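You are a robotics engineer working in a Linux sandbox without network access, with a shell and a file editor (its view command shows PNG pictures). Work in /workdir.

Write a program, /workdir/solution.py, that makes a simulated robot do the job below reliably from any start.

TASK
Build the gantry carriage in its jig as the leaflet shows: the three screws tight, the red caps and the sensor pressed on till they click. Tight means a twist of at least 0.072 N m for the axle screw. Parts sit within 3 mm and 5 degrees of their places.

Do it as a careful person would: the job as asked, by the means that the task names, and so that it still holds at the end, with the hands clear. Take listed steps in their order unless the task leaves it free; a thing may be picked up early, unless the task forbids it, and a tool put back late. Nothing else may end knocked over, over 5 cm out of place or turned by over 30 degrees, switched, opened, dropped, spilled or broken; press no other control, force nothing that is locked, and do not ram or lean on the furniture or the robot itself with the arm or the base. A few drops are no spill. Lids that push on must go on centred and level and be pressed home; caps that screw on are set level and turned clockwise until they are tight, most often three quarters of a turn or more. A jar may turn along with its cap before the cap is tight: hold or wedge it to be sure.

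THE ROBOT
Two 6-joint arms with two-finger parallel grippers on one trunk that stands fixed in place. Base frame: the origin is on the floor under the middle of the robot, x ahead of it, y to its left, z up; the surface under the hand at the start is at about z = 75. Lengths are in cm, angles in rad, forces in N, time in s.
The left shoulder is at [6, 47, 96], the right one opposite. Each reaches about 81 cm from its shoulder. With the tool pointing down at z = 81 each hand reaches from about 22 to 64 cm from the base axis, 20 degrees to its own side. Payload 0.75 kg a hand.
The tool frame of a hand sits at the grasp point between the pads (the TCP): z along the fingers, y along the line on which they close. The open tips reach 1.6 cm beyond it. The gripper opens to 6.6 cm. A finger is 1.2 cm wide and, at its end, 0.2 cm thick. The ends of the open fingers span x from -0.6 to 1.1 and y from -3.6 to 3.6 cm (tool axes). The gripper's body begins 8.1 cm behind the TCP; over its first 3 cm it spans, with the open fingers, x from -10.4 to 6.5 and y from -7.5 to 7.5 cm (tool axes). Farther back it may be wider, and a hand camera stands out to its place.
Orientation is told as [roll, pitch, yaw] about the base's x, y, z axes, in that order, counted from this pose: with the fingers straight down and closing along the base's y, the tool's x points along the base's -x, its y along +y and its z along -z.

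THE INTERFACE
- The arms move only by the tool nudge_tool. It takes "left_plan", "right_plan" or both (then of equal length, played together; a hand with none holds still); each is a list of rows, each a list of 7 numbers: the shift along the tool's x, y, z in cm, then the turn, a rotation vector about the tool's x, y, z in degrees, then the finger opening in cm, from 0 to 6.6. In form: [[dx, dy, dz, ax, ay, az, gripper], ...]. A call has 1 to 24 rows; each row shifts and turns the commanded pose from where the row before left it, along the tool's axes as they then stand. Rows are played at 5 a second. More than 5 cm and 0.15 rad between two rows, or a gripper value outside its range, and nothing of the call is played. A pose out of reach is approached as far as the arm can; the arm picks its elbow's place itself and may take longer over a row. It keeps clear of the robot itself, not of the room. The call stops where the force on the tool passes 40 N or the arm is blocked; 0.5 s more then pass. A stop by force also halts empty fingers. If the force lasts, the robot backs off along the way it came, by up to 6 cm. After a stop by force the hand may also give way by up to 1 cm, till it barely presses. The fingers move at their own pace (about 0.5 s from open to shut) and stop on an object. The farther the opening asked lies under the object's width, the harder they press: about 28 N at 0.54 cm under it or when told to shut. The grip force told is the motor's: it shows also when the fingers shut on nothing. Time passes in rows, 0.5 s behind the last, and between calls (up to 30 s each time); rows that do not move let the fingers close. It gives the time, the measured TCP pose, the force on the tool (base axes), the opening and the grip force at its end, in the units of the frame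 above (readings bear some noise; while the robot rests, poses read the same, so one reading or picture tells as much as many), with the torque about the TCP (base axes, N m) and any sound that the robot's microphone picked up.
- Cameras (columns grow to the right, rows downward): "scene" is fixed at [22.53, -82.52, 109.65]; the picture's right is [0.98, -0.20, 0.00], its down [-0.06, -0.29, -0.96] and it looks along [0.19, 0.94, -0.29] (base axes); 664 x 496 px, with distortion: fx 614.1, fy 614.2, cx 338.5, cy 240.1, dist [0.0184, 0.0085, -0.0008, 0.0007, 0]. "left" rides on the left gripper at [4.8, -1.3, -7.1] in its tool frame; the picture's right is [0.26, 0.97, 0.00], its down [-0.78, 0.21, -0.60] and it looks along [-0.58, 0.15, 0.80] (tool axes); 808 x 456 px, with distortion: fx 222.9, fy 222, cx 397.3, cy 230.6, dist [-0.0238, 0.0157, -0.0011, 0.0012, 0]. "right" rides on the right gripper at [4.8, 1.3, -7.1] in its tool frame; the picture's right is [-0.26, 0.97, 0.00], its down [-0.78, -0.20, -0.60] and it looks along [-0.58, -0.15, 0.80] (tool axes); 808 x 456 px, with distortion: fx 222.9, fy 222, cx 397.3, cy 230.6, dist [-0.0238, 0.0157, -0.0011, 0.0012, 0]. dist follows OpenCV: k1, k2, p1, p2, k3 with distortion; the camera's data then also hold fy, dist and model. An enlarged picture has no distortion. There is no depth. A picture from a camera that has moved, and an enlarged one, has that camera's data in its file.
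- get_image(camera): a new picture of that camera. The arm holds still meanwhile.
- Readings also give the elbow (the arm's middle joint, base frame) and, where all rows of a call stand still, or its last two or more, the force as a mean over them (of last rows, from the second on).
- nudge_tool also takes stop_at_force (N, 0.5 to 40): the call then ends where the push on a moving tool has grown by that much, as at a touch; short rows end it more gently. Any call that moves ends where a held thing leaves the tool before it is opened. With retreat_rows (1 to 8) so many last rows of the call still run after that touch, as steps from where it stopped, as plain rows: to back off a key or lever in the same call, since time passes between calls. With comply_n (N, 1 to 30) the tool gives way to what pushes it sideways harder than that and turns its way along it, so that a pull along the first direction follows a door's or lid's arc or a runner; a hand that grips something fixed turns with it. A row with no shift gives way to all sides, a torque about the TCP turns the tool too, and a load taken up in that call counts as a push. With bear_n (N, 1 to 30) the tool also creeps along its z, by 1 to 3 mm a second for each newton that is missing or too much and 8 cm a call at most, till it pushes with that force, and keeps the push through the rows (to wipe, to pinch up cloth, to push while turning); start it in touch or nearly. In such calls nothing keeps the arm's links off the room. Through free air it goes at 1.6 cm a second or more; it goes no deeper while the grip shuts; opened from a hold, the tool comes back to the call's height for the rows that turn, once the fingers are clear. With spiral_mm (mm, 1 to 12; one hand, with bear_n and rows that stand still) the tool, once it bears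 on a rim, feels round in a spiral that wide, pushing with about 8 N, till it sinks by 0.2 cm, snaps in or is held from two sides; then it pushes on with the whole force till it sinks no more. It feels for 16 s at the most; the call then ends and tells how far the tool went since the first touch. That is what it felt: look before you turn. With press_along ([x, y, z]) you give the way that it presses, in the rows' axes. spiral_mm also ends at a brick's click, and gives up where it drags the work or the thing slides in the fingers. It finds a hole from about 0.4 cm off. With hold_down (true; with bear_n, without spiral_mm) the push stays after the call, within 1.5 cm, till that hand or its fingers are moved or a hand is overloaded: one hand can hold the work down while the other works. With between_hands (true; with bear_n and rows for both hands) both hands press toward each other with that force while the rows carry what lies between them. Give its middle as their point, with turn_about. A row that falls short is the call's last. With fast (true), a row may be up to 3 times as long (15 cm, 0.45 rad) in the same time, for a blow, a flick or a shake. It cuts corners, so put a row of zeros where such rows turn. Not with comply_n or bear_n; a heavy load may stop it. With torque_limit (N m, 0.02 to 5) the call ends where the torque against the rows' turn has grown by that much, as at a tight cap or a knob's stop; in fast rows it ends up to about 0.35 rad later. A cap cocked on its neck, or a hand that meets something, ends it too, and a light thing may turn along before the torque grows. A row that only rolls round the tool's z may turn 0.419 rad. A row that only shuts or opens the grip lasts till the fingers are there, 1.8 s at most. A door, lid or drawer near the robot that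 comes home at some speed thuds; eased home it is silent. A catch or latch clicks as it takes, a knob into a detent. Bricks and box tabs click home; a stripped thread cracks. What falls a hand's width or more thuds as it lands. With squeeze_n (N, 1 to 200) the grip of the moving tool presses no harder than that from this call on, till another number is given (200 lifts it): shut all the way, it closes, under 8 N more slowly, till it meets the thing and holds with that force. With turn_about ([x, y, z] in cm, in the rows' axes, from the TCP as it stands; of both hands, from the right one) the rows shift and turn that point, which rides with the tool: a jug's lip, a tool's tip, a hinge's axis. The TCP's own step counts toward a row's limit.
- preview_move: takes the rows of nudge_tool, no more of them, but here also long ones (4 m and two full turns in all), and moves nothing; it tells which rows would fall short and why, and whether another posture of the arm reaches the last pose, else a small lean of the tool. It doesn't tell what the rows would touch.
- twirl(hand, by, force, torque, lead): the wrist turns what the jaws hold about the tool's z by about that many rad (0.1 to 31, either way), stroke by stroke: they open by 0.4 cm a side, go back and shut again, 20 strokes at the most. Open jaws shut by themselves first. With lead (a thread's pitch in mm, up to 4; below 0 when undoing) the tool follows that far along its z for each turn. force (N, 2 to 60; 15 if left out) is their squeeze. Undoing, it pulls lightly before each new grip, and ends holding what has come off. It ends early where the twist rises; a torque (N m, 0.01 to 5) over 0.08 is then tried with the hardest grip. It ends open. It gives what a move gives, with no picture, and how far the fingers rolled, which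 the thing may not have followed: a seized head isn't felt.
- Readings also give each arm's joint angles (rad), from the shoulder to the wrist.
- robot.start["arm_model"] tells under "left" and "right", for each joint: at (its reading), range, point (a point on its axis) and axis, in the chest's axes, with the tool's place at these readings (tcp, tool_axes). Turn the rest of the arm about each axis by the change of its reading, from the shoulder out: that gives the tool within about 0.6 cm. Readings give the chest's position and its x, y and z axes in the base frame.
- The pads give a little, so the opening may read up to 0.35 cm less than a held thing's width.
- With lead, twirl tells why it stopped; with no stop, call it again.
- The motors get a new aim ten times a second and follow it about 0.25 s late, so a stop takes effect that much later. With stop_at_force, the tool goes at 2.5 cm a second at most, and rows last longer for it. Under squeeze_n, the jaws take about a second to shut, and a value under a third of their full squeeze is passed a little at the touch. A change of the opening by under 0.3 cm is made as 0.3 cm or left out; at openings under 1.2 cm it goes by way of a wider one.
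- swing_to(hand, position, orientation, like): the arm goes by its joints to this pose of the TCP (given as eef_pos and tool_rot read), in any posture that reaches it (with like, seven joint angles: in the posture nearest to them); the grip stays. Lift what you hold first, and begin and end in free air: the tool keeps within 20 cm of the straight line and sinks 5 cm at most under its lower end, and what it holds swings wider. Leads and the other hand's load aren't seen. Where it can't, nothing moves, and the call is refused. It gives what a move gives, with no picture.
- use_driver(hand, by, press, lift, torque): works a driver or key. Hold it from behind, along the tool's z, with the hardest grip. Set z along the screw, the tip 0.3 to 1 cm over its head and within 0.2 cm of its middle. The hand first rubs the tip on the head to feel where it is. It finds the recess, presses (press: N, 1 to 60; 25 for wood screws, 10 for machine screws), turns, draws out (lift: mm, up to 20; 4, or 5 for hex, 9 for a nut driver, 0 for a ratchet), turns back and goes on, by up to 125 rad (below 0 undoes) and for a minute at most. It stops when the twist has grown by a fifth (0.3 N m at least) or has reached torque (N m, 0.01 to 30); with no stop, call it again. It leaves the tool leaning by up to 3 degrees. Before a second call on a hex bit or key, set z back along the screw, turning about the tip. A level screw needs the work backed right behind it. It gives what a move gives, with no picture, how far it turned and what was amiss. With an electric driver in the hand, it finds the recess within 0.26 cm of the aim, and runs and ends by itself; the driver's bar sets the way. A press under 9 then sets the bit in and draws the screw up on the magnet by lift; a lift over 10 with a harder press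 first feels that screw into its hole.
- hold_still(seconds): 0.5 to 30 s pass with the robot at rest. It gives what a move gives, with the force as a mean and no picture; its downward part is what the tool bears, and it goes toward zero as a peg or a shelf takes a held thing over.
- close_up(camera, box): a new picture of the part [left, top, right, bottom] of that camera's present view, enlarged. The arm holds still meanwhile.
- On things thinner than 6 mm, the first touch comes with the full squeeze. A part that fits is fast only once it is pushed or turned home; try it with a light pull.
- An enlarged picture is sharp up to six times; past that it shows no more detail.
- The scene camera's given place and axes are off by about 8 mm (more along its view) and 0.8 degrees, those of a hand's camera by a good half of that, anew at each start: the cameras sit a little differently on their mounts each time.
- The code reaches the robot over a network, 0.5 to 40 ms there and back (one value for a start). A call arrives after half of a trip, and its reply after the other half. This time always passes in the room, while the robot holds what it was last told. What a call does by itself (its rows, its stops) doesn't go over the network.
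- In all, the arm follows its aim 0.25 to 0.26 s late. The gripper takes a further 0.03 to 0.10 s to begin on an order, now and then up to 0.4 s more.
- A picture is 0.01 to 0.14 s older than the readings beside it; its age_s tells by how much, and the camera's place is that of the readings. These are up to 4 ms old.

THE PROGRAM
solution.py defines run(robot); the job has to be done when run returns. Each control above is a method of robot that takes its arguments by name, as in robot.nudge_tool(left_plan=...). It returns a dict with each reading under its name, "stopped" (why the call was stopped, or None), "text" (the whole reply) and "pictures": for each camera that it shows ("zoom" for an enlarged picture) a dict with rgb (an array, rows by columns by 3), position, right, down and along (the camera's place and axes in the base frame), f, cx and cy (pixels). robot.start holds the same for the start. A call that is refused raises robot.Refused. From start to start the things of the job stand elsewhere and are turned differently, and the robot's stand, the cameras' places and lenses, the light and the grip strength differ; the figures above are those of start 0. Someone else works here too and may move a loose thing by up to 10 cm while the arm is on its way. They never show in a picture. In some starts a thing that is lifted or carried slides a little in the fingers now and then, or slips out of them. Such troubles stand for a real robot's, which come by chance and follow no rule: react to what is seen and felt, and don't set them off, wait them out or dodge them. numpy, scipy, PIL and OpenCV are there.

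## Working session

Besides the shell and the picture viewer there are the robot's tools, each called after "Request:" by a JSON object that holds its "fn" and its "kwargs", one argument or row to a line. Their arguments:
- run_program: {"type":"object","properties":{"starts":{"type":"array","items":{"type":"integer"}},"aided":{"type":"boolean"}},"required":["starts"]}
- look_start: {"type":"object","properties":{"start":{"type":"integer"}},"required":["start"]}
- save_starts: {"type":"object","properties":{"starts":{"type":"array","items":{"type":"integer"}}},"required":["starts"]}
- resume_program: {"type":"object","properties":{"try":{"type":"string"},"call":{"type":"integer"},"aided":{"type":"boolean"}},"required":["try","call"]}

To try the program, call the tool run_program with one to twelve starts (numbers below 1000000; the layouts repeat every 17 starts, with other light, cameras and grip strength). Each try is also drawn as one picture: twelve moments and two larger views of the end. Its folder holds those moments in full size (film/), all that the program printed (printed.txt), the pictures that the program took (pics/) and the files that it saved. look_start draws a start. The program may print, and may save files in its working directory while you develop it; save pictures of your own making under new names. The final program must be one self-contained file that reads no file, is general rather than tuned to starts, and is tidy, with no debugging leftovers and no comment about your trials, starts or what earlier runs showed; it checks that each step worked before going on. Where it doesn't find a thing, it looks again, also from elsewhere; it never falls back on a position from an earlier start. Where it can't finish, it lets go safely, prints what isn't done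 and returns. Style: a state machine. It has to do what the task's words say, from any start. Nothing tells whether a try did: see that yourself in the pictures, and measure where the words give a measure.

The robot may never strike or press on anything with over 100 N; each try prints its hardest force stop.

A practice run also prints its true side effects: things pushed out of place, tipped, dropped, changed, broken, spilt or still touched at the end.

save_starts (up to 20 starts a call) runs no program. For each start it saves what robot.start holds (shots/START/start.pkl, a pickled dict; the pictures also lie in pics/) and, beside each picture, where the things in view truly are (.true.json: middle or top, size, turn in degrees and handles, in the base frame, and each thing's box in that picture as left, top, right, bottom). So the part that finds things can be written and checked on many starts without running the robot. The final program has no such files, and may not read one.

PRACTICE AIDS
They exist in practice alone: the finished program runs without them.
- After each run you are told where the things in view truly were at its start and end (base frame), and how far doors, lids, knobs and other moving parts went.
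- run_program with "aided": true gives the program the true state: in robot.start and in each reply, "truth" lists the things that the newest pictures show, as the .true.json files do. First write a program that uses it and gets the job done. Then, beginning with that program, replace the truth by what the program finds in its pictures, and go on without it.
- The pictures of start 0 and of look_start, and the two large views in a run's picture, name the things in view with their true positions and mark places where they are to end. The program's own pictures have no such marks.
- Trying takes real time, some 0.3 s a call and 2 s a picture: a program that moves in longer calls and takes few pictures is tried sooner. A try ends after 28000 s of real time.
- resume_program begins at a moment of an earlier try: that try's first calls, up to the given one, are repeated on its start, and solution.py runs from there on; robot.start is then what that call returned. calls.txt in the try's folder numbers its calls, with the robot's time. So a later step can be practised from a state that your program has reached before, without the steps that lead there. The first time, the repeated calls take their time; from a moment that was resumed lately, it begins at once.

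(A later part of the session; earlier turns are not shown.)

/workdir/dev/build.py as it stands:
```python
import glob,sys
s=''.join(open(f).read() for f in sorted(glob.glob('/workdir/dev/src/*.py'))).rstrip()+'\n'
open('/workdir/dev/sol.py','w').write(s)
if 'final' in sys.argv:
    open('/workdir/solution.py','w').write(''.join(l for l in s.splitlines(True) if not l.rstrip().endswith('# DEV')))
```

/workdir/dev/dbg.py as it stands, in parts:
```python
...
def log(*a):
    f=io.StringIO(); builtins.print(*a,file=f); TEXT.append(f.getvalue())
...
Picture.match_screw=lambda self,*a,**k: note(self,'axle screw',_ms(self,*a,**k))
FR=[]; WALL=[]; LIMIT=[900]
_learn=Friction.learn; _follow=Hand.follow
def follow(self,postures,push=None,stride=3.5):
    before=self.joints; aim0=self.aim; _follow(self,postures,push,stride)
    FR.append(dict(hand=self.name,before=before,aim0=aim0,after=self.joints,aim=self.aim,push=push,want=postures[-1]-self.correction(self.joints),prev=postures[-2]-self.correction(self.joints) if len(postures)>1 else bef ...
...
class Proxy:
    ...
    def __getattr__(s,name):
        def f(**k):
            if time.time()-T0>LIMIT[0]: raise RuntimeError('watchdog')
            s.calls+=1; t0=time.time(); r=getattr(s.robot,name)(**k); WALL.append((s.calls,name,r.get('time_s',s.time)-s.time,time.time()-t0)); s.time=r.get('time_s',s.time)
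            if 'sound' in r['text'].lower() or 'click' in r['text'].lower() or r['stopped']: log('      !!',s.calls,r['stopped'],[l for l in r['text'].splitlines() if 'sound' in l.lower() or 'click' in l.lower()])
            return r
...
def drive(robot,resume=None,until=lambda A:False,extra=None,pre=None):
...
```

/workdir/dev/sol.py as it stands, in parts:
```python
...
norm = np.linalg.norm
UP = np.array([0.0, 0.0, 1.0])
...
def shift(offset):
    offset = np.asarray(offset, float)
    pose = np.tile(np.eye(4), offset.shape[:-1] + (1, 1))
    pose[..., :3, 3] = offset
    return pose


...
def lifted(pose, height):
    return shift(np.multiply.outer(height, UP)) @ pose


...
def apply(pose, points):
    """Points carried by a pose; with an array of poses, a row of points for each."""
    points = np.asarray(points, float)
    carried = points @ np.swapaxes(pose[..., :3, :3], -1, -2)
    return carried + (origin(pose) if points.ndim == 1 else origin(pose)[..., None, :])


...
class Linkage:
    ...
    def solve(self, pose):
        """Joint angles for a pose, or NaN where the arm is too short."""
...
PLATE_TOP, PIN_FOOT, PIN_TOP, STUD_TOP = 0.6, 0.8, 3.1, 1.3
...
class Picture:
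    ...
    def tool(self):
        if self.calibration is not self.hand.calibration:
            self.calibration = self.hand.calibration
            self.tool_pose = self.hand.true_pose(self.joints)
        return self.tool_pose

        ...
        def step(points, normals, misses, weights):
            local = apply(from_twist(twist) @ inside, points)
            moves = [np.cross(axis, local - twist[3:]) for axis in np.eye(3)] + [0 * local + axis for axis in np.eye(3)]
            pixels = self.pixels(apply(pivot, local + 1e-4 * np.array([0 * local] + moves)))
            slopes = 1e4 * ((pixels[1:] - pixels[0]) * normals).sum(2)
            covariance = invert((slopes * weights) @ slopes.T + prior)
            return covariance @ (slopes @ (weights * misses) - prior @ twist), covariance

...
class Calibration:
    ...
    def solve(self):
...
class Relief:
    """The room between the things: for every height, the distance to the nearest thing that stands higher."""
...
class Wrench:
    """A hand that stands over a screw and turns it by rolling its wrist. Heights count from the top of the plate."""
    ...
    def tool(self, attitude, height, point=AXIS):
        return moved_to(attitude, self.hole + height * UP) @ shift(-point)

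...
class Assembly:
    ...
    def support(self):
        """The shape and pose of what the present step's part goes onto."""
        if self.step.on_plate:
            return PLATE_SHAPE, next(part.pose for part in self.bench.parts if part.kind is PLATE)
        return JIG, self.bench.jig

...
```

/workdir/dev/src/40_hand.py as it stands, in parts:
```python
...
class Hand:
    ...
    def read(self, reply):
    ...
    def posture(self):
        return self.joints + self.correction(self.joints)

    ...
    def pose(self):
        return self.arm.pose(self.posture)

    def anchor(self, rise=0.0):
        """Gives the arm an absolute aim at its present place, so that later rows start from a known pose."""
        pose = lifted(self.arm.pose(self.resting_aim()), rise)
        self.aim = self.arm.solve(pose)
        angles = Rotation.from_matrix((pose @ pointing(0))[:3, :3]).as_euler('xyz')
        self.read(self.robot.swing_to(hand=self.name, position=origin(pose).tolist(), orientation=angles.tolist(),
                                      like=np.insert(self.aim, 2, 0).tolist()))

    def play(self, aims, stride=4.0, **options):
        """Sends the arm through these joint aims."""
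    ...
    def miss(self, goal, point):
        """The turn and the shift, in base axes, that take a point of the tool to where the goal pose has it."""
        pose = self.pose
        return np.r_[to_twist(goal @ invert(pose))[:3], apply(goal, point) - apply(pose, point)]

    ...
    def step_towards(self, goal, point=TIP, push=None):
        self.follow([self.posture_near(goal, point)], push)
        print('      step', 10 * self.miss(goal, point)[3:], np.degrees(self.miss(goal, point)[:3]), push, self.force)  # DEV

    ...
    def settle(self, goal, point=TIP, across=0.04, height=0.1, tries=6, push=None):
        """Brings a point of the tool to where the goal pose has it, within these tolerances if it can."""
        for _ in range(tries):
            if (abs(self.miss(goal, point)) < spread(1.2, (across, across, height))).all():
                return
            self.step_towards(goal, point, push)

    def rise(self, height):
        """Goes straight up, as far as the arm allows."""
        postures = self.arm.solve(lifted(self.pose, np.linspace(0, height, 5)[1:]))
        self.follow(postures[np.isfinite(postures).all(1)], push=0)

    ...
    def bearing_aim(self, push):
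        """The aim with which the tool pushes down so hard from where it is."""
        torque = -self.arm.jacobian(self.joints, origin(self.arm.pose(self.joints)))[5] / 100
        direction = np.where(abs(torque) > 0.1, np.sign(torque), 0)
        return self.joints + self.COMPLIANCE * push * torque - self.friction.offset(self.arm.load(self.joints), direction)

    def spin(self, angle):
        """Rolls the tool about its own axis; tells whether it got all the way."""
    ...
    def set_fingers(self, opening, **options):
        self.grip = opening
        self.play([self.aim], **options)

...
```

```bash
cd /workdir && python3 - <<'E'
s=open('dev/dbg.py').read()
s=s.replace("            s.calls+=1; t0=time.time();","            if time.time()-T0>LIMIT[0]: raise RuntimeError('watchdog')\n            s.calls+=1; t0=time.time();")
s=s.replace("FR=[]; WALL=[]","FR=[]; WALL=[]; LIMIT=[900]")
open('dev/dbg.py','w').write(s)
E
python3 dev/build.py; cat > solution.py <<'E'
import sys; sys.path.insert(0,'/workdir/dev')
from dbg import *
def exp(A):
    hole = A.step.place[:3, 3] + PLATE_TOP * UP
    A.part = min((part for part in A.bench.parts if part.fitted), key=lambda part: norm(part.middle - apply(A.support[1], hole)))
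    plate=A.support[1]@shift([0.074,-0.083,-0.088])
    W=Wrench(A.hands, Relief(A.bench, A.part), apply(plate, hole)); h=W.hand; h.grip=1.6; h.anchor()
    def T():
        t=h.robot.get_image(camera='left')['truth']; t=t['things'] if isinstance(t,dict) else t
        return [x['yaw'] for x in t if x['name']=='axle screw' and x['centre'][2]>79]
    def free(): h.grip=1.6; h.robot.nudge_tool(left_plan=[[0,0,0,0,0,0,1.6]]); h.anchor()
    def roll(n,a,P,**o):
        h.read(h.robot.nudge_tool(left_plan=n*[[0,0,0,0,0,np.degrees(a),h.grip]],turn_about=list(P),**o)); return h.reply['stopped']
    P=np.array([0.3,0,1.65])
    def pinch(k=25):
        g=W.tool(W.attitudes[k],0.12,P); h.grip=1.6
        h.spin(h.arm.sign*(h.arm.solve(g)[5]-h.posture[5])); h.settle(g,P,across=0.07,height=0.05,push=0,tries=8); h.set_fingers(0.0); h.play([h.bearing_aim(1)])
    def loosen():
        pinch(); y=T()[0]
        if y<76: roll(4,-np.radians(82-y)/4,P)
        free()
    def press(push,P,att,opening):
        g=W.tool(att,0.45,P); h.rise(0.9); h.grip=opening
        h.follow([h.arm.solve(lifted(g,0.5))],0); h.settle(lifted(g,0.2),P,across=0.06,height=0.1,tries=8,push=0)
        h.step_towards(lifted(g,-0.05),P,push=2); h.play([h.bearing_aim(push)]); return g
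    for L in (0.03,0.05):
        pinch(); y=T(); s=roll(24,0.028,P,torque_limit=L); log('pinch limit',L,y,T(),h.twist.round(2),s and s[:60]); free(); loosen()
    for L in (0.05,0.08):
        press(20,P,W.attitudes[25],0.0); y=T(); s=roll(24,0.03,P,torque_limit=L); log('press limit',L,y,T(),h.twist.round(2),s and s[:60]); h.anchor(0.6); h.grip=1.6; h.set_fingers(1.6); loosen()
    Wrench.least=11; W2=Wrench(A.hands, Relief(A.bench, A.part), apply(plate, hole))
    for x,op in ((0.8,0.45),(0.65,0.45),(0.8,0.65)):
        Q=np.array([x,0,1.65]); g=press(20,Q,W2.attitudes[23],op); y=T(); m0=h.miss(g,Q)[3:]@h.pose[:3,:3]
        roll(6,0.13,Q); log('corner',x,op,h.opening,y,T(),h.twist.round(2),10*m0,10*h.miss(g,Q)[3:]@h.pose[:3,:3]); h.anchor(0.6); h.set_fingers(1.6)
        h.follow([h.arm.solve(W.tool(W.attitudes[25],1.0,P))],0); loosen()
def run(robot): drive(robot,('034_start0',556,609),until=lambda A:True,extra=exp)
E
```

```text
(no output)
```

Request:
{"fn": "resume_program", "kwargs": {
  "try": "034_start0",
  "call": 609,
  "aided": true
}}

```text
start 0: the program ran to its end; ended at 867 s after 179 calls; force stops 0; side effects: none; picture: runs/043_start0/film.png
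truly, at the start (base frame, cm): round spacer middle [55.0, -5.9, 75.5], turned -25.0 degrees; round spacer middle [23.6, 1.4, 75.5], turned 62.0 degrees; hexagon spacer middle [45.6, 23.1, 75.5], turned 127.0 degrees; round spacer middle [52.0, 10.8, 75.5], turned 9.0 degrees; round spacer middle [37.6, 21.7, 75.5], turned -128.0 degrees; hexagon spacer middle [37.7, 13.6, 75.5], turned -111.0 degrees; guide wheel middle [56.5, -0.2, 75.5], turned 72.0 degrees; guide wheel middle [54.5, 32.7, 75.5], turned 161.0 degrees; guide wheel middle [34.5, 42.1, 75.5], turned 52.0 degrees; tool plate middle [28.4, 22.1, 76.6], turned -91.0 degrees; belt idler middle [32.5, -26.4, 75.7], turned -123.0 degrees; belt idler middle [36.9, -11.9, 75.7], turned 161.0 degrees; axle screw middle [49.8, -12.3, 75.3], turned -17.0 degrees; axle screw middle [31.9, -10.8, 75.3], turned 104.0 degrees; axle screw middle [27.5, -23.8, 75.3], turned -41.0 degrees; idler cap middle [46.5, 17.0, 75.5], turned 5.0 degrees
truly, at the end (base frame, cm): round spacer middle [43.1, -3.4, 79.0], turned -27.0 degrees; round spacer middle [43.1, -3.4, 76.9], turned -84.0 degrees; hexagon spacer middle [35.9, 0.8, 76.9], turned 30.0 degrees; guide wheel middle [35.9, 0.8, 77.9], turned -7.0 degrees; guide wheel middle [43.1, -3.4, 77.9], turned -114.0 degrees; tool plate middle [39.5, 0.8, 81.1], turned -90.0 degrees; belt idler middle [32.5, -26.4, 75.7], turned -123.0 degrees; belt idler middle [36.9, -11.9, 75.7], turned 161.0 degrees; axle screw middle [49.8, -12.3, 75.3], turned -17.0 degrees; axle screw middle [43.1, 5.0, 79.8], turned 63.0 degrees; axle screw middle [27.5, -23.8, 75.3], turned -41.0 degrees; idler cap middle [46.5, 17.0, 75.5], turned 5.0 degrees; idler cap middle [35.0,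 -35.3, 75.5], turned 151.0 degrees; home sensor middle [26.7, 7.2, 75.8], turned -54.0 degrees; axle plate middle [39.5, 0.8, 77.7], turned -90.0 degrees; electric cross screwdriver shaft middle [51.5, -19.9, 80.5], turned to -0.0 degrees (shut 0.0, open 360.0)
truly, parts that move: electric cross screwdriver shaft turns from 0 (shut) to 360 (open) degrees: -0 at the start, -0 to -0 on the way, -0 at the end; way bar (green end pushed in: it drives in; red: o slides from -5 (shut) to 5 (open) mm: 5 at the start, 5 to 5 on the way, 5 at the end
left 6 TAKE_STANCE calls 788 cpu 2 wall 438 | step [ 0.36 -0.51 -0.25] [-0.58 -0.33 -0.08] 0 [-5.2  5.8  1.9]
```

```bash
cd /workdir; grep -v "^      \(step\|pic\|!!\)" runs/043_start0/log.txt | cut -c1-220
```

```text
EXTRA call 609
pinch limit 0.03 [79.0] [57.0] -0.11 stopped in row 16 (left hand): the torque grew by the amount
pinch limit 0.05 [81.0] [49.0] 0.19 None
press limit 0.05 [58.0] [49.0] -0.07 stopped in row 10 (left hand): the torque grew by the amount
press limit 0.08 [58.0] [] -0.08 stopped in row 15 (left hand): the torque grew by the amount
corner 0.8 0.45 0.5 [42.0] [42.0] 0.2 [-0.39  0.08 -0.78] [-2.32  2.46 -0.73]
corner 0.65 0.45 0.41 [42.0] [42.0] 0.14 [-0.86  0.09 -0.32] [-1.29  3.56 -0.77]
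corner 0.8 0.65 0.5 [42.0] [40.0] 0.14 [ 0.38 -0.37 -0.9 ] [-1.14 -3.27 -1.7 ]
```

```bash
cd /workdir; ls; ls dev dev/src; wc -l dev/src/*.py; cat dev/src/00* dev/src/10_geometry.py dev/src/20_shapes.py dev/src/25_kinds.py
```

```text
dev
pics
runs
shots
solution.py
start0
v
dev:
__pycache__
an1.py
an2.py
an3.py
an4.py
an5.py
an6.py
build.py
calib0.py
dbg.py
ed.py
edge.py
geo.py
geo2.py
geo3.py
geo4.py
geo5.py
geo6.py
kin.py
lg
mont.py
off.py
plotq.py
reb.py
rect.py
rs
sol.py
src
t1.py
t10.py
t11.py
t12.py
t13.py
t14.py
t15.py
t16.py
t17.py
t18.py
t19.py
t2.py
t20.py
t21.py
t22.py
t3.py
t4.py
t5.py
t6.py
t7.py
t8.py
t9.py
topdown.py
why.py
x0.pkl

dev/src:
10_geometry.py
20_shapes.py
25_kinds.py
30_pictures.py
40_hand.py
50_calibration.py
60_bench.py
65_room.py
70_plan.py
75_wrench.py
80_survey.py
85_steps.py
90_assembly.py
  168 dev/src/10_geometry.py
  149 dev/src/20_shapes.py
   78 dev/src/25_kinds.py
  212 dev/src/30_pictures.py
  200 dev/src/40_hand.py
   59 dev/src/50_calibration.py
  133 dev/src/60_bench.py
   92 dev/src/65_room.py
   78 dev/src/70_plan.py
   96 dev/src/75_wrench.py
   78 dev/src/80_survey.py
   34 dev/src/85_steps.py
  326 dev/src/90_assembly.py
 1703 total
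"""Builds the gantry carriage in its jig, step by step as the leaflet shows.

The hands first survey the bench and calibrate themselves on the jig. Every part then goes through
one state machine: find it, plan a grasp, pick it, fit it and inspect the result. Parts that lie
the wrong way up or out of the fitting hand's reach are set down once more on the way.
Lengths are in cm, angles in rad, forces in N. A pose is a 4 x 4 matrix.
"""
import itertools
from dataclasses import dataclass, field
from enum import Enum, auto
from functools import cached_property

import cv2
import numpy as np
from scipy import ndimage
from scipy.optimize import least_squares, minimize
from scipy.spatial import ConvexHull
from scipy.spatial.transform import Rotation

deg = np.radians
norm = np.linalg.norm
UP = np.array([0.0, 0.0, 1.0])
BENCH_TOP = 75.0


class Trouble(Exception):
    """A step did not work out; the state machine decides what to try next."""


# ------------------------------------------------------------------------------------------ poses

def turn(axis, angle):
    """Pose that turns about coordinate axis 0, 1 or 2; an array of angles gives an array of poses."""
    angle = np.asarray(angle, float)
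    pose = np.tile(np.eye(4), angle.shape + (1, 1))
    i, j = (axis + 1) % 3, (axis + 2) % 3
    pose[..., i, i] = pose[..., j, j] = np.cos(angle)
    pose[..., j, i] = np.sin(angle)
    pose[..., i, j] = -np.sin(angle)
    return pose


def shift(offset):
    offset = np.asarray(offset, float)
    pose = np.tile(np.eye(4), offset.shape[:-1] + (1, 1))
    pose[..., :3, 3] = offset
    return pose


def origin(pose):
    return pose[..., :3, 3]


def moved_to(pose, point):
    return shift(point - origin(pose)) @ pose


def lifted(pose, height):
    return shift(np.multiply.outer(height, UP)) @ pose


def invert(pose):
    return np.linalg.inv(pose)


def apply(pose, points):
    """Points carried by a pose; with an array of poses, a row of points for each."""
    points = np.asarray(points, float)
    carried = points @ np.swapaxes(pose[..., :3, :3], -1, -2)
    return carried + (origin(pose) if points.ndim == 1 else origin(pose)[..., None, :])


def from_twist(twist):
    """Pose from a rotation vector followed by a shift."""
    pose = shift(twist[3:])
    pose[:3, :3] = Rotation.from_rotvec(twist[:3]).as_matrix()
    return pose


def to_twist(pose):
    return np.concatenate([Rotation.from_matrix(pose[..., :3, :3]).as_rotvec(), origin(pose)], -1)


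def heading(vector):
    return np.arctan2(vector[..., 1], vector[..., 0])


def angle_between(a, b):
    return np.arctan2(norm(np.cross(a, b), axis=-1), (a * b).sum(-1))


def spread(angles, lengths):
    """Standard deviations of a twist: three angles in degrees and three lengths."""
    return np.r_[deg(np.broadcast_to(angles, 3)), np.broadcast_to(lengths, 3)]


def pointing(yaw, pitch=0.0, roll=0.0):
    """Tool attitude: fingers down, swung forward by pitch about the closing line, turned by yaw."""
    return turn(2, yaw) @ turn(0, roll) @ turn(1, np.pi - np.asarray(pitch))


# ------------------------------------------------------------------------------------- kinematics

class Linkage:
    """The six joints of one arm. The side is +1 for the left arm and -1 for the right."""
    UPPER, CRANK, FORE, HAND = np.hypot(30.0, 6.0), np.arctan2(6.0, 30.0), 30.0, 19.97
    LOWEST = np.array([-1.2, -1.5, 0.62, -2.0, 0.33, -2.88])
    HIGHEST = np.array([1.6, 1.16, 2.75, 2.0, 2.08, 2.88])

    def __init__(self, side):
        self.sign = -side
        self.shoulder = np.array([6.0, 47.0 * side, 96.0])

    def frames(self, q):
        """The frame behind each joint, then that of the tool."""
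        q = np.moveaxis(np.asarray(q), -1, 0)
        waist = shift(self.shoulder) @ turn(2, self.sign * q[0])
        upper = waist @ turn(1, q[1])
        fore = upper @ shift([6.0, 0.0, 30.0]) @ turn(1, q[2])
        wrist = fore @ shift(self.FORE * UP) @ turn(2, self.sign * q[3])
        bent = wrist @ turn(1, q[4])
        rolled = bent @ turn(2, self.sign * q[5])
        return waist, upper, fore, wrist, bent, rolled, rolled @ shift(self.HAND * UP)

    def pose(self, q):
        return self.frames(q)[-1]

    def steps(self, postures):
        """The twists from each posture's tool pose to the next, in the tool's axes."""
        poses = self.pose(postures)
        return to_twist(invert(poses[:-1]) @ poses[1:])

    def jacobian(self, q, point):
        """How the joints turn the tool (rows 0 to 2) and move a point riding on it (rows 3 to 5)."""
        frames = self.frames(q)[:6]
        axes = np.array([f[:3, k] * (self.sign if k == 2 else 1) for f, k in zip(frames, (2, 1, 1, 2, 1, 2))])
        return np.vstack([axes.T, np.cross(axes, point - origin(np.array(frames))).T])

    def solve(self, pose):
        """Joint angles for a pose, or NaN where the arm is too short."""
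        wrist = origin(pose) - self.HAND * pose[..., :3, 2] - self.shoulder
        cosine = ((wrist ** 2).sum(-1) - self.UPPER ** 2 - self.FORE ** 2) / (2 * self.UPPER * self.FORE)
        bend = np.arccos(np.where(abs(cosine) < 1, cosine, np.nan))
        lean = (np.arctan2(norm(wrist[..., :2], axis=-1), wrist[..., 2])
                - np.arctan2(self.FORE * np.sin(bend), self.UPPER + self.FORE * np.cos(bend)))
        rest = turn(1, -lean - bend) @ turn(2, -heading(wrist)) @ pose
        return np.stack([self.sign * heading(wrist), lean - self.CRANK, bend + self.CRANK,
                         self.sign * heading(rest[..., :3, 2]), np.arccos(np.clip(rest[..., 2, 2], -1, 1)),
                         self.sign * np.arctan2(rest[..., 2, 1], -rest[..., 2, 0])], -1)

    def strain(self, q):
        """How awkward a posture is: small when easy, infinite when out of range."""
        margin = np.minimum(q - self.LOWEST, self.HIGHEST - q)
        with np.errstate(invalid='ignore'):
            inside = (margin > 0).all(-1)
        tight = np.clip(1 - margin / [0.2, 0.1, 0.5, 1.2, 0.3, 0.15], 0, None) ** 2 @ [1, 1, 2.5, 2, 1, 0.5]
        return np.where(inside, tight + 0.05 * q[..., 5] ** 2, np.inf)

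    def load(self, q):
        """Rough torque of the arm's own weight about each joint, in N m."""
        elbow, wrist, tool = (origin(self.frames(q)[k]) for k in (2, 3, 6))
        torque = np.zeros(6)
        for point, weight, joints in (((self.shoulder + elbow) / 2, 8, 2), ((elbow + wrist) / 2, 8, 3),
                                      (0.6 * wrist + 0.4 * tool, 9, 6)):
            torque[:joints] -= weight * self.jacobian(q, point)[5, :joints] / 100
        return torque


# ----------------------------------------------------------------------------------------- shapes

# Colour step from the outside to the inside of an edge; 'any' takes a step of whatever colour.
EDGE_COLOURS = dict(purple=(0, -0.9, 0.9), warm=(0.7, 0, -0.7), red=(0.8, -0.8, 0), blue=(0, -0.8, 0.8),
                    light=(0.35, 0.35, 0.35), dark=(-0.35, -0.35, -0.35), any=(0, 0, 0))


def circle(radius, z, centre=(0, 0), corners=32):
    a = np.arange(corners) * 2 * np.pi / corners
    return np.c_[centre[0] + radius * np.cos(a), centre[1] + radius * np.sin(a), np.full(corners, z)]


def oblong(length, width, z, radius=0.0, centre=(0, 0)):
    arc = np.linspace(0, np.pi / 2, 5 if radius else 1)
    corners = [np.c_[sx * (length / 2 - radius) + radius * np.cos(arc + k * np.pi / 2),
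                     sy * (width / 2 - radius) + radius * np.sin(arc + k * np.pi / 2)]
               for k, (sx, sy) in enumerate(((1, 1), (-1, 1), (-1, -1), (1, -1)))]
    return np.c_[np.vstack(corners) + centre, np.full(4 * len(arc), z)]


def lathe(profile, centre=(0, 0), corners=32):
    return np.vstack([circle(radius, z, centre, corners) for radius, z in profile])


def slab(length, width, bottom, top, radius=0.0, bevel=0.0, centre=(0, 0)):
    levels = ((bevel, bottom), (0, bottom + bevel), (0, top - bevel), (bevel, top))
    return np.unique(np.vstack([oblong(length - 2 * inset, width - 2 * inset, z, max(radius - inset, 0), centre)
                                for inset, z in levels]), axis=0)


class Shape:
    """Convex solids and flat outlines on them, each with the colour step that shows at its edges.

    A bore is a prism along z, given by its corners, that can be seen through.
    """

    def __init__(self, solids, outlines=(), bore=None):
        self.bore = bore
        self.solids = [points for points, _ in solids]
        self.points = np.vstack(self.solids)
        self.planes, edges = [], []
        for points, colour in solids:
            hull = ConvexHull(points)
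            self.planes.append(np.unique(hull.equations.round(5), axis=0))
            normals = hull.equations[:, :3]
            for face, k in itertools.product(range(len(normals) if colour else 0), range(3)):
                other = hull.neighbors[face, k]
                if other > face and normals[face] @ normals[other] < 0.99999:
                    ends = points[np.delete(hull.simplices[face], k)]
                    edges.append([*ends, normals[face], normals[other], normals[face] + normals[other],
                                  EDGE_COLOURS[colour]])
        for points, colour in outlines:
            following = np.roll(points, -1, 0)
            normal = np.cross(points, following).sum(0)
            normal /= norm(normal)
            edges += [[a, b, normal, np.zeros(3), np.cross(b - a, normal), EDGE_COLOURS[colour]]
                      for a, b in zip(points, following)]
        edges = np.array(edges, float).reshape(-1, 6, 3).transpose(1, 0, 2)
        self.start, self.end, self.face, self.other_face, self.outward, self.colour = edges

    def hides(self, eye, points, margin=-0.015):
        """Which of the points lie behind one of the solids, grown by the margin."""
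        hidden = np.zeros(len(points), bool)
        for planes in self.planes:
            slope = (points - eye) @ planes[:, :3].T
            crossing = (margin - planes[:, :3] @ eye - planes[:, 3]) / np.where(abs(slope) < 1e-9, 1e-9, slope)
            enter, leave = np.where(slope < 0, crossing, 0).max(1), np.where(slope >= 0, crossing, 9).min(1)
            hidden |= (enter < leave) & (enter < 1 - 0.12 / norm(points - eye, axis=1))
        if self.bore is not None:
            mouth = points + (eye - points) * ((self.bore[0, 2] - points[:, 2]) / (eye[2] - points[:, 2]))[:, None]
            sides = ConvexHull(self.bore[:, :2]).equations
            hidden &= (np.stack([mouth, points])[..., :2] @ sides[:, :2].T + sides[:, 2]).max((0, 2)) > 0.002
        return hidden

    def visible_edges(self, eye, gap):
        """Edge points an angle apart as seen from the eye, with their direction, outward side and colour."""
        sight = eye - (self.start + self.end) / 2
        distance = norm(sight, axis=1)
        grazing = 0.12 * distance * ~self.other_face.any(1)
        shown = np.flatnonzero(((self.face * sight).sum(1) > grazing) != ((self.other_face * sight).sum(1) > 0))
        along = self.end - self.start
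        lengths = (norm(np.cross(along, sight), axis=1) / distance ** 2)[shown]
        marks = np.arange(gap / 2, lengths.sum(), gap)
        k = np.searchsorted(np.cumsum(lengths), marks)
        edge = shown[k]
        points = self.end[edge] - ((np.cumsum(lengths)[k] - marks) / lengths[k])[:, None] * along[edge]
        keep = ~self.hides(eye, points)
        return points[keep], along[edge][keep], self.outward[edge][keep], self.colour[edge][keep]


def tube(shape, bore, corners=32, outlines=()):
    """A hollow part as it shows against any background, with both rims of its bore, which tell its tilt."""
    rims = [circle(bore, z, corners=corners) for z in (0.08, shape.points[:, 2].max() - 0.08)]
    return Shape([(solid, 'any') for solid in shape.solids], [(rim, 'any') for rim in rims] + list(outlines), rims[1])


# The jig's frame lies on the bench under its middle, with x towards the pair of posts.
POSTS = ((3.6, 4.2), (3.6, -4.2), (-3.6, 0.0))
BASE_TOP, POST_TOP = 1.35, 4.5
PINS, STUD = ((-2.0, 3.8), (-2.0, -3.8)), (3.8, 0.0)
PLATE_TOP, PIN_FOOT, PIN_TOP, STUD_TOP = 0.6, 0.8, 3.1, 1.3

JIG = Shape([(slab(14.4, 16.4, 0, 0.57, 0.6, 0.04), 'dark'), (slab(11, 13, 0.57, BASE_TOP, 0.75, 0.05), None)]
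            + [(slab(*size, 0.57, 1.2, 0, 0.1, (sx * x, sy * y)), 'warm')
               for size, x, y in (((0.8, 2.0), 5.93, 4.7), ((2.0, 0.8), 3.7, 6.93)) for sx in (1, -1) for sy in (1, -1)]
            + [(lathe([(0.5, BASE_TOP), (0.5, POST_TOP - 0.1), (0.4, POST_TOP)], post), 'any') for post in POSTS],
            [(oblong(11, 13, BASE_TOP, 0.75), 'purple'), (oblong(1.1, 4.4, BASE_TOP + 0.01, 0, (0.6, 0)), 'light')])

ROUND_SPACER_SHAPE = Shape([(lathe([(0.74, 0), (0.8, 0.06), (0.8, 0.94), (0.74, 1)]), None)],
                           [(circle(0.8, 0.945), 'light'), (circle(0.52, 0.92), 'dark')])
HEX_SPACER_SHAPE = Shape([(lathe([(0.92, 0), (0.98, 0.05), (0.98, 0.95), (0.92, 1)], corners=6), None)],
                         [(circle(0.98, 0.955, corners=6), 'warm'), (circle(0.52, 0.92, corners=6), 'dark')])
BEARING = [(circle(1.15, 1.1), 'dark'), (circle(0.73, 1.1), 'light')]
WHEEL_SHAPE = Shape([(lathe([(1.61, 0), (1.95, 0.3), (1.95, 0.8), (1.61, 1.1)]), 'light')], BEARING)
PLATE_SHAPE = Shape([(slab(10.4, 12.4, 0, PLATE_TOP, 0.7, 0.04), None),
               (slab(2.4, 3.6, 0.5, 2.6, 0.25, 0.1, (0.2, 0)), 'dark'), (slab(0.7, 1.3, 0.55, STUD_TOP, 0, 0.08, STUD), 'warm')]
              + [(lathe(profile, pin), 'any') for pin in PINS for profile in (
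                  [(0.4, PIN_FOOT), (0.4, PIN_TOP - 0.12), (0.28, PIN_TOP)], [(0.6, PLATE_TOP), (0.6, PIN_FOOT)])],
              [(oblong(10.3, 12.3, PLATE_TOP, 0.65), 'light')] + [(circle(0.35, PLATE_TOP, post), 'any') for post in POSTS])
SHANK, HEAD = [(0.18, 0), (0.25, 0.1), (0.25, 1.2)], [(0.455, 1.2), (0.455, 1.41), (0.435, 1.53), (0.365, 1.6)]
SCREW_SHAPE = Shape([(lathe(profile, corners=16), 'any') for profile in (SHANK, HEAD)],
                    [(circle(radius, 1.6, corners=16), 'any') for radius in (0.275, 0.365)])
SCREW_RINGS = lathe(SHANK + HEAD + [(0.275, 1.601), (0.01, 1.601)], corners=16).reshape(-1, 16, 3)
SCREW_FACETS = np.stack([SCREW_RINGS[:-1], np.roll(SCREW_RINGS[:-1], -1, 1), np.roll(SCREW_RINGS[1:], -1, 1),
                         SCREW_RINGS[1:]], 2).reshape(-1, 4, 3)
IDLER_SHAPE = Shape([(lathe([(1.2, 0), (1.2, 0.1), (1.05, 0.2)]), 'blue'), (lathe([(1.05, 0.2), (1.05, 1.2)]), None),
               (lathe([(1.05, 1.2), (1.2, 1.3), (1.2, 1.4)]), 'blue')], [(circle(0.5, 1.4), 'dark')])
CAP_SHAPE = Shape([(lathe([(0.67, 0), (0.7, 0.03), (0.7, 0.98), (0.58, 1.1)]), 'red')])
SENSOR_SHAPE = Shape([(slab(1.6, 2.8, 0, 1.04, 0, 0.05), 'dark')]
               + [(slab(1.6, 0.95, 1.0, 2.2, 0, 0.06, (0, y)), 'dark') for y in (0.92, -0.92)],
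               [(circle(0.14, 2.22, (0, y), 12), 'red') for y in (0.92, -0.92)])

TIP = np.array([0.38, 0.0, 1.65])  # middle between the ends of the fingers, in the tool frame
TIP_HALF_WIDTH = 0.49


def finger_section(depth, opening):
    """Corners of one finger's cross-section, so far behind its end."""
    taper = min(depth, 7.5)
    xs = (TIP[0] - TIP_HALF_WIDTH - 0.36 * taper, TIP[0] + TIP_HALF_WIDTH + 0.2 * taper)
    ys = (opening / 2 + 0.097 * taper, opening / 2 + min(0.16 + 0.447 * depth, 3.0))
    return np.array([(x, y, TIP[2] - depth) for x in xs for y in ys])


def fingers(opening, length=9.5):
    finger = np.vstack([finger_section(min(depth, length), opening) for depth in (0, 6.4, 9.5)])
    return Shape([(finger, 'dark'), (finger * [1, -1, 1], 'dark')])


# ------------------------------------------------------------------------------------------ parts

@dataclass
class Grasp:
    """A pose of the tool in a part's frame, the part's width there and what speaks against it."""
    pose: np.ndarray
    width: float
    cost: float


def pinches(centre, width, reach, pitches, yaws=(0,), offsets=(0,)):
    """Grasps whose fingertips go so far beyond a point of the part, from several directions (degrees)."""
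    return [Grasp(shift(centre) @ pointing(deg(yaw), deg(pitch)) @ shift([offset, 0, reach] - TIP), width, abs(offset))
            for yaw, pitch, offset in itertools.product(yaws, pitches, offsets)]


@dataclass(eq=False)
class Kind:
    """A sort of part. Its frame lies in the middle of its underside, as it sits in the carriage."""
    name: str
    shape: Shape
    colour: str
    folds: int  # how often it looks the same in a turn about its axis
    grasps: list
    tips: tuple = (0,)  # the ways it is found lying, in degrees about its y axis
    rests: tuple = (0,)  # the ways it may be set down
    close_shape: Shape = None  # what shows of it from close by, off the mat

    def __post_init__(self):
        self.close_shape = self.close_shape or self.shape
        self.symmetries = turn(2, np.arange(self.folds) * 2 * np.pi / self.folds)
        self.middle = self.shape.points[:, 2].max() / 2 * UP
        self.radius = norm(self.shape.points - self.middle, axis=1).max()

    def lying(self, place, yaw, tip):
        """Its pose with the middle over a place on the bench."""
        pose = turn(1, deg(tip)) @ shift(-self.middle)
        return shift(place - apply(pose, self.shape.points)[:, 2].min() * UP) @ turn(2, yaw) @ pose

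    def guesses(self, place, yaw):
        """The ways it may lie at a place, of which the first has this yaw."""
        turns = 12 if self is SCREW else {ROUND: 1, 6: 3}.get(self.folds, 8)
        yaws = yaw + np.arange(turns) * 2 * np.pi / turns / (6 if self.folds == 6 else 1)
        return [self.lying(place, yaw, tip) for yaw in yaws for tip in self.tips]


ROUND = 24
LEANS = range(-45, 46, 5)
ROUND_SPACER = Kind('round spacer', ROUND_SPACER_SHAPE, 'grey', ROUND, pinches((0, 0, 0.62), 1.6, 0.27, LEANS),
                    close_shape=tube(ROUND_SPACER_SHAPE, 0.52))
HEX_SPACER = Kind('hexagon spacer', HEX_SPACER_SHAPE, 'yellow', 6, pinches((0, 0, 0.62), 1.7, 0.27, LEANS),
                  close_shape=tube(HEX_SPACER_SHAPE, 0.52, 6))
WHEEL = Kind('guide wheel', WHEEL_SHAPE, 'grey', ROUND, pinches((0, 0, 0.6), 3.9, 0.32, LEANS),
             close_shape=tube(WHEEL_SHAPE, 0.52, outlines=BEARING))
PLATE = Kind('tool plate', PLATE_SHAPE, 'grey', 1, pinches((0.2, 0, 1.7), 3.6, 0.5, LEANS, (0, 180))
             + pinches((0.2, 0, 1.7), 2.4, 0.5, LEANS, (90, 270)))
SCREW = Kind('axle screw', SCREW_SHAPE, 'grey', ROUND,
             pinches((0, 0, 1.34), 0.9, 0.22, range(-110, 111, 5), offsets=(-0.16, 0, 0.16)), (78, 115), (78,))
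IDLER = Kind('belt idler', IDLER_SHAPE, 'blue', ROUND, pinches((0, 0, 0.9), 2.4, 0.4, LEANS),
             close_shape=tube(IDLER_SHAPE, 0.42))
CAP = Kind('idler cap', CAP_SHAPE, 'red', ROUND, pinches((0, 0, 0.7), 1.4, 0.3, LEANS))
SENSOR = Kind('home sensor', SENSOR_SHAPE, 'black', 2, pinches((0, 0, 1.2), 2.8, 0.35, range(-120, 121, 10))
              + [Grasp(shift([0, y, 1.1]) @ turn(1, deg(side)) @ grasp.pose, 2.2, 0.5) for y in (-0.85, 0.85)
                 for side in (-90, 90) for grasp in pinches((0, 0, 0), 2.2, 0.3, LEANS, (90, 270))], (90, 0), (90, 0))
KINDS = (ROUND_SPACER, HEX_SPACER, WHEEL, PLATE, SCREW, IDLER, CAP, SENSOR)


@dataclass(eq=False)
class Part:
    kind: Kind
    pose: np.ndarray
    fitted: bool = False

    @property
    def middle(self):
        return apply(self.pose, self.kind.middle)

cat: 'dev/src/00*': No such file or directory
```

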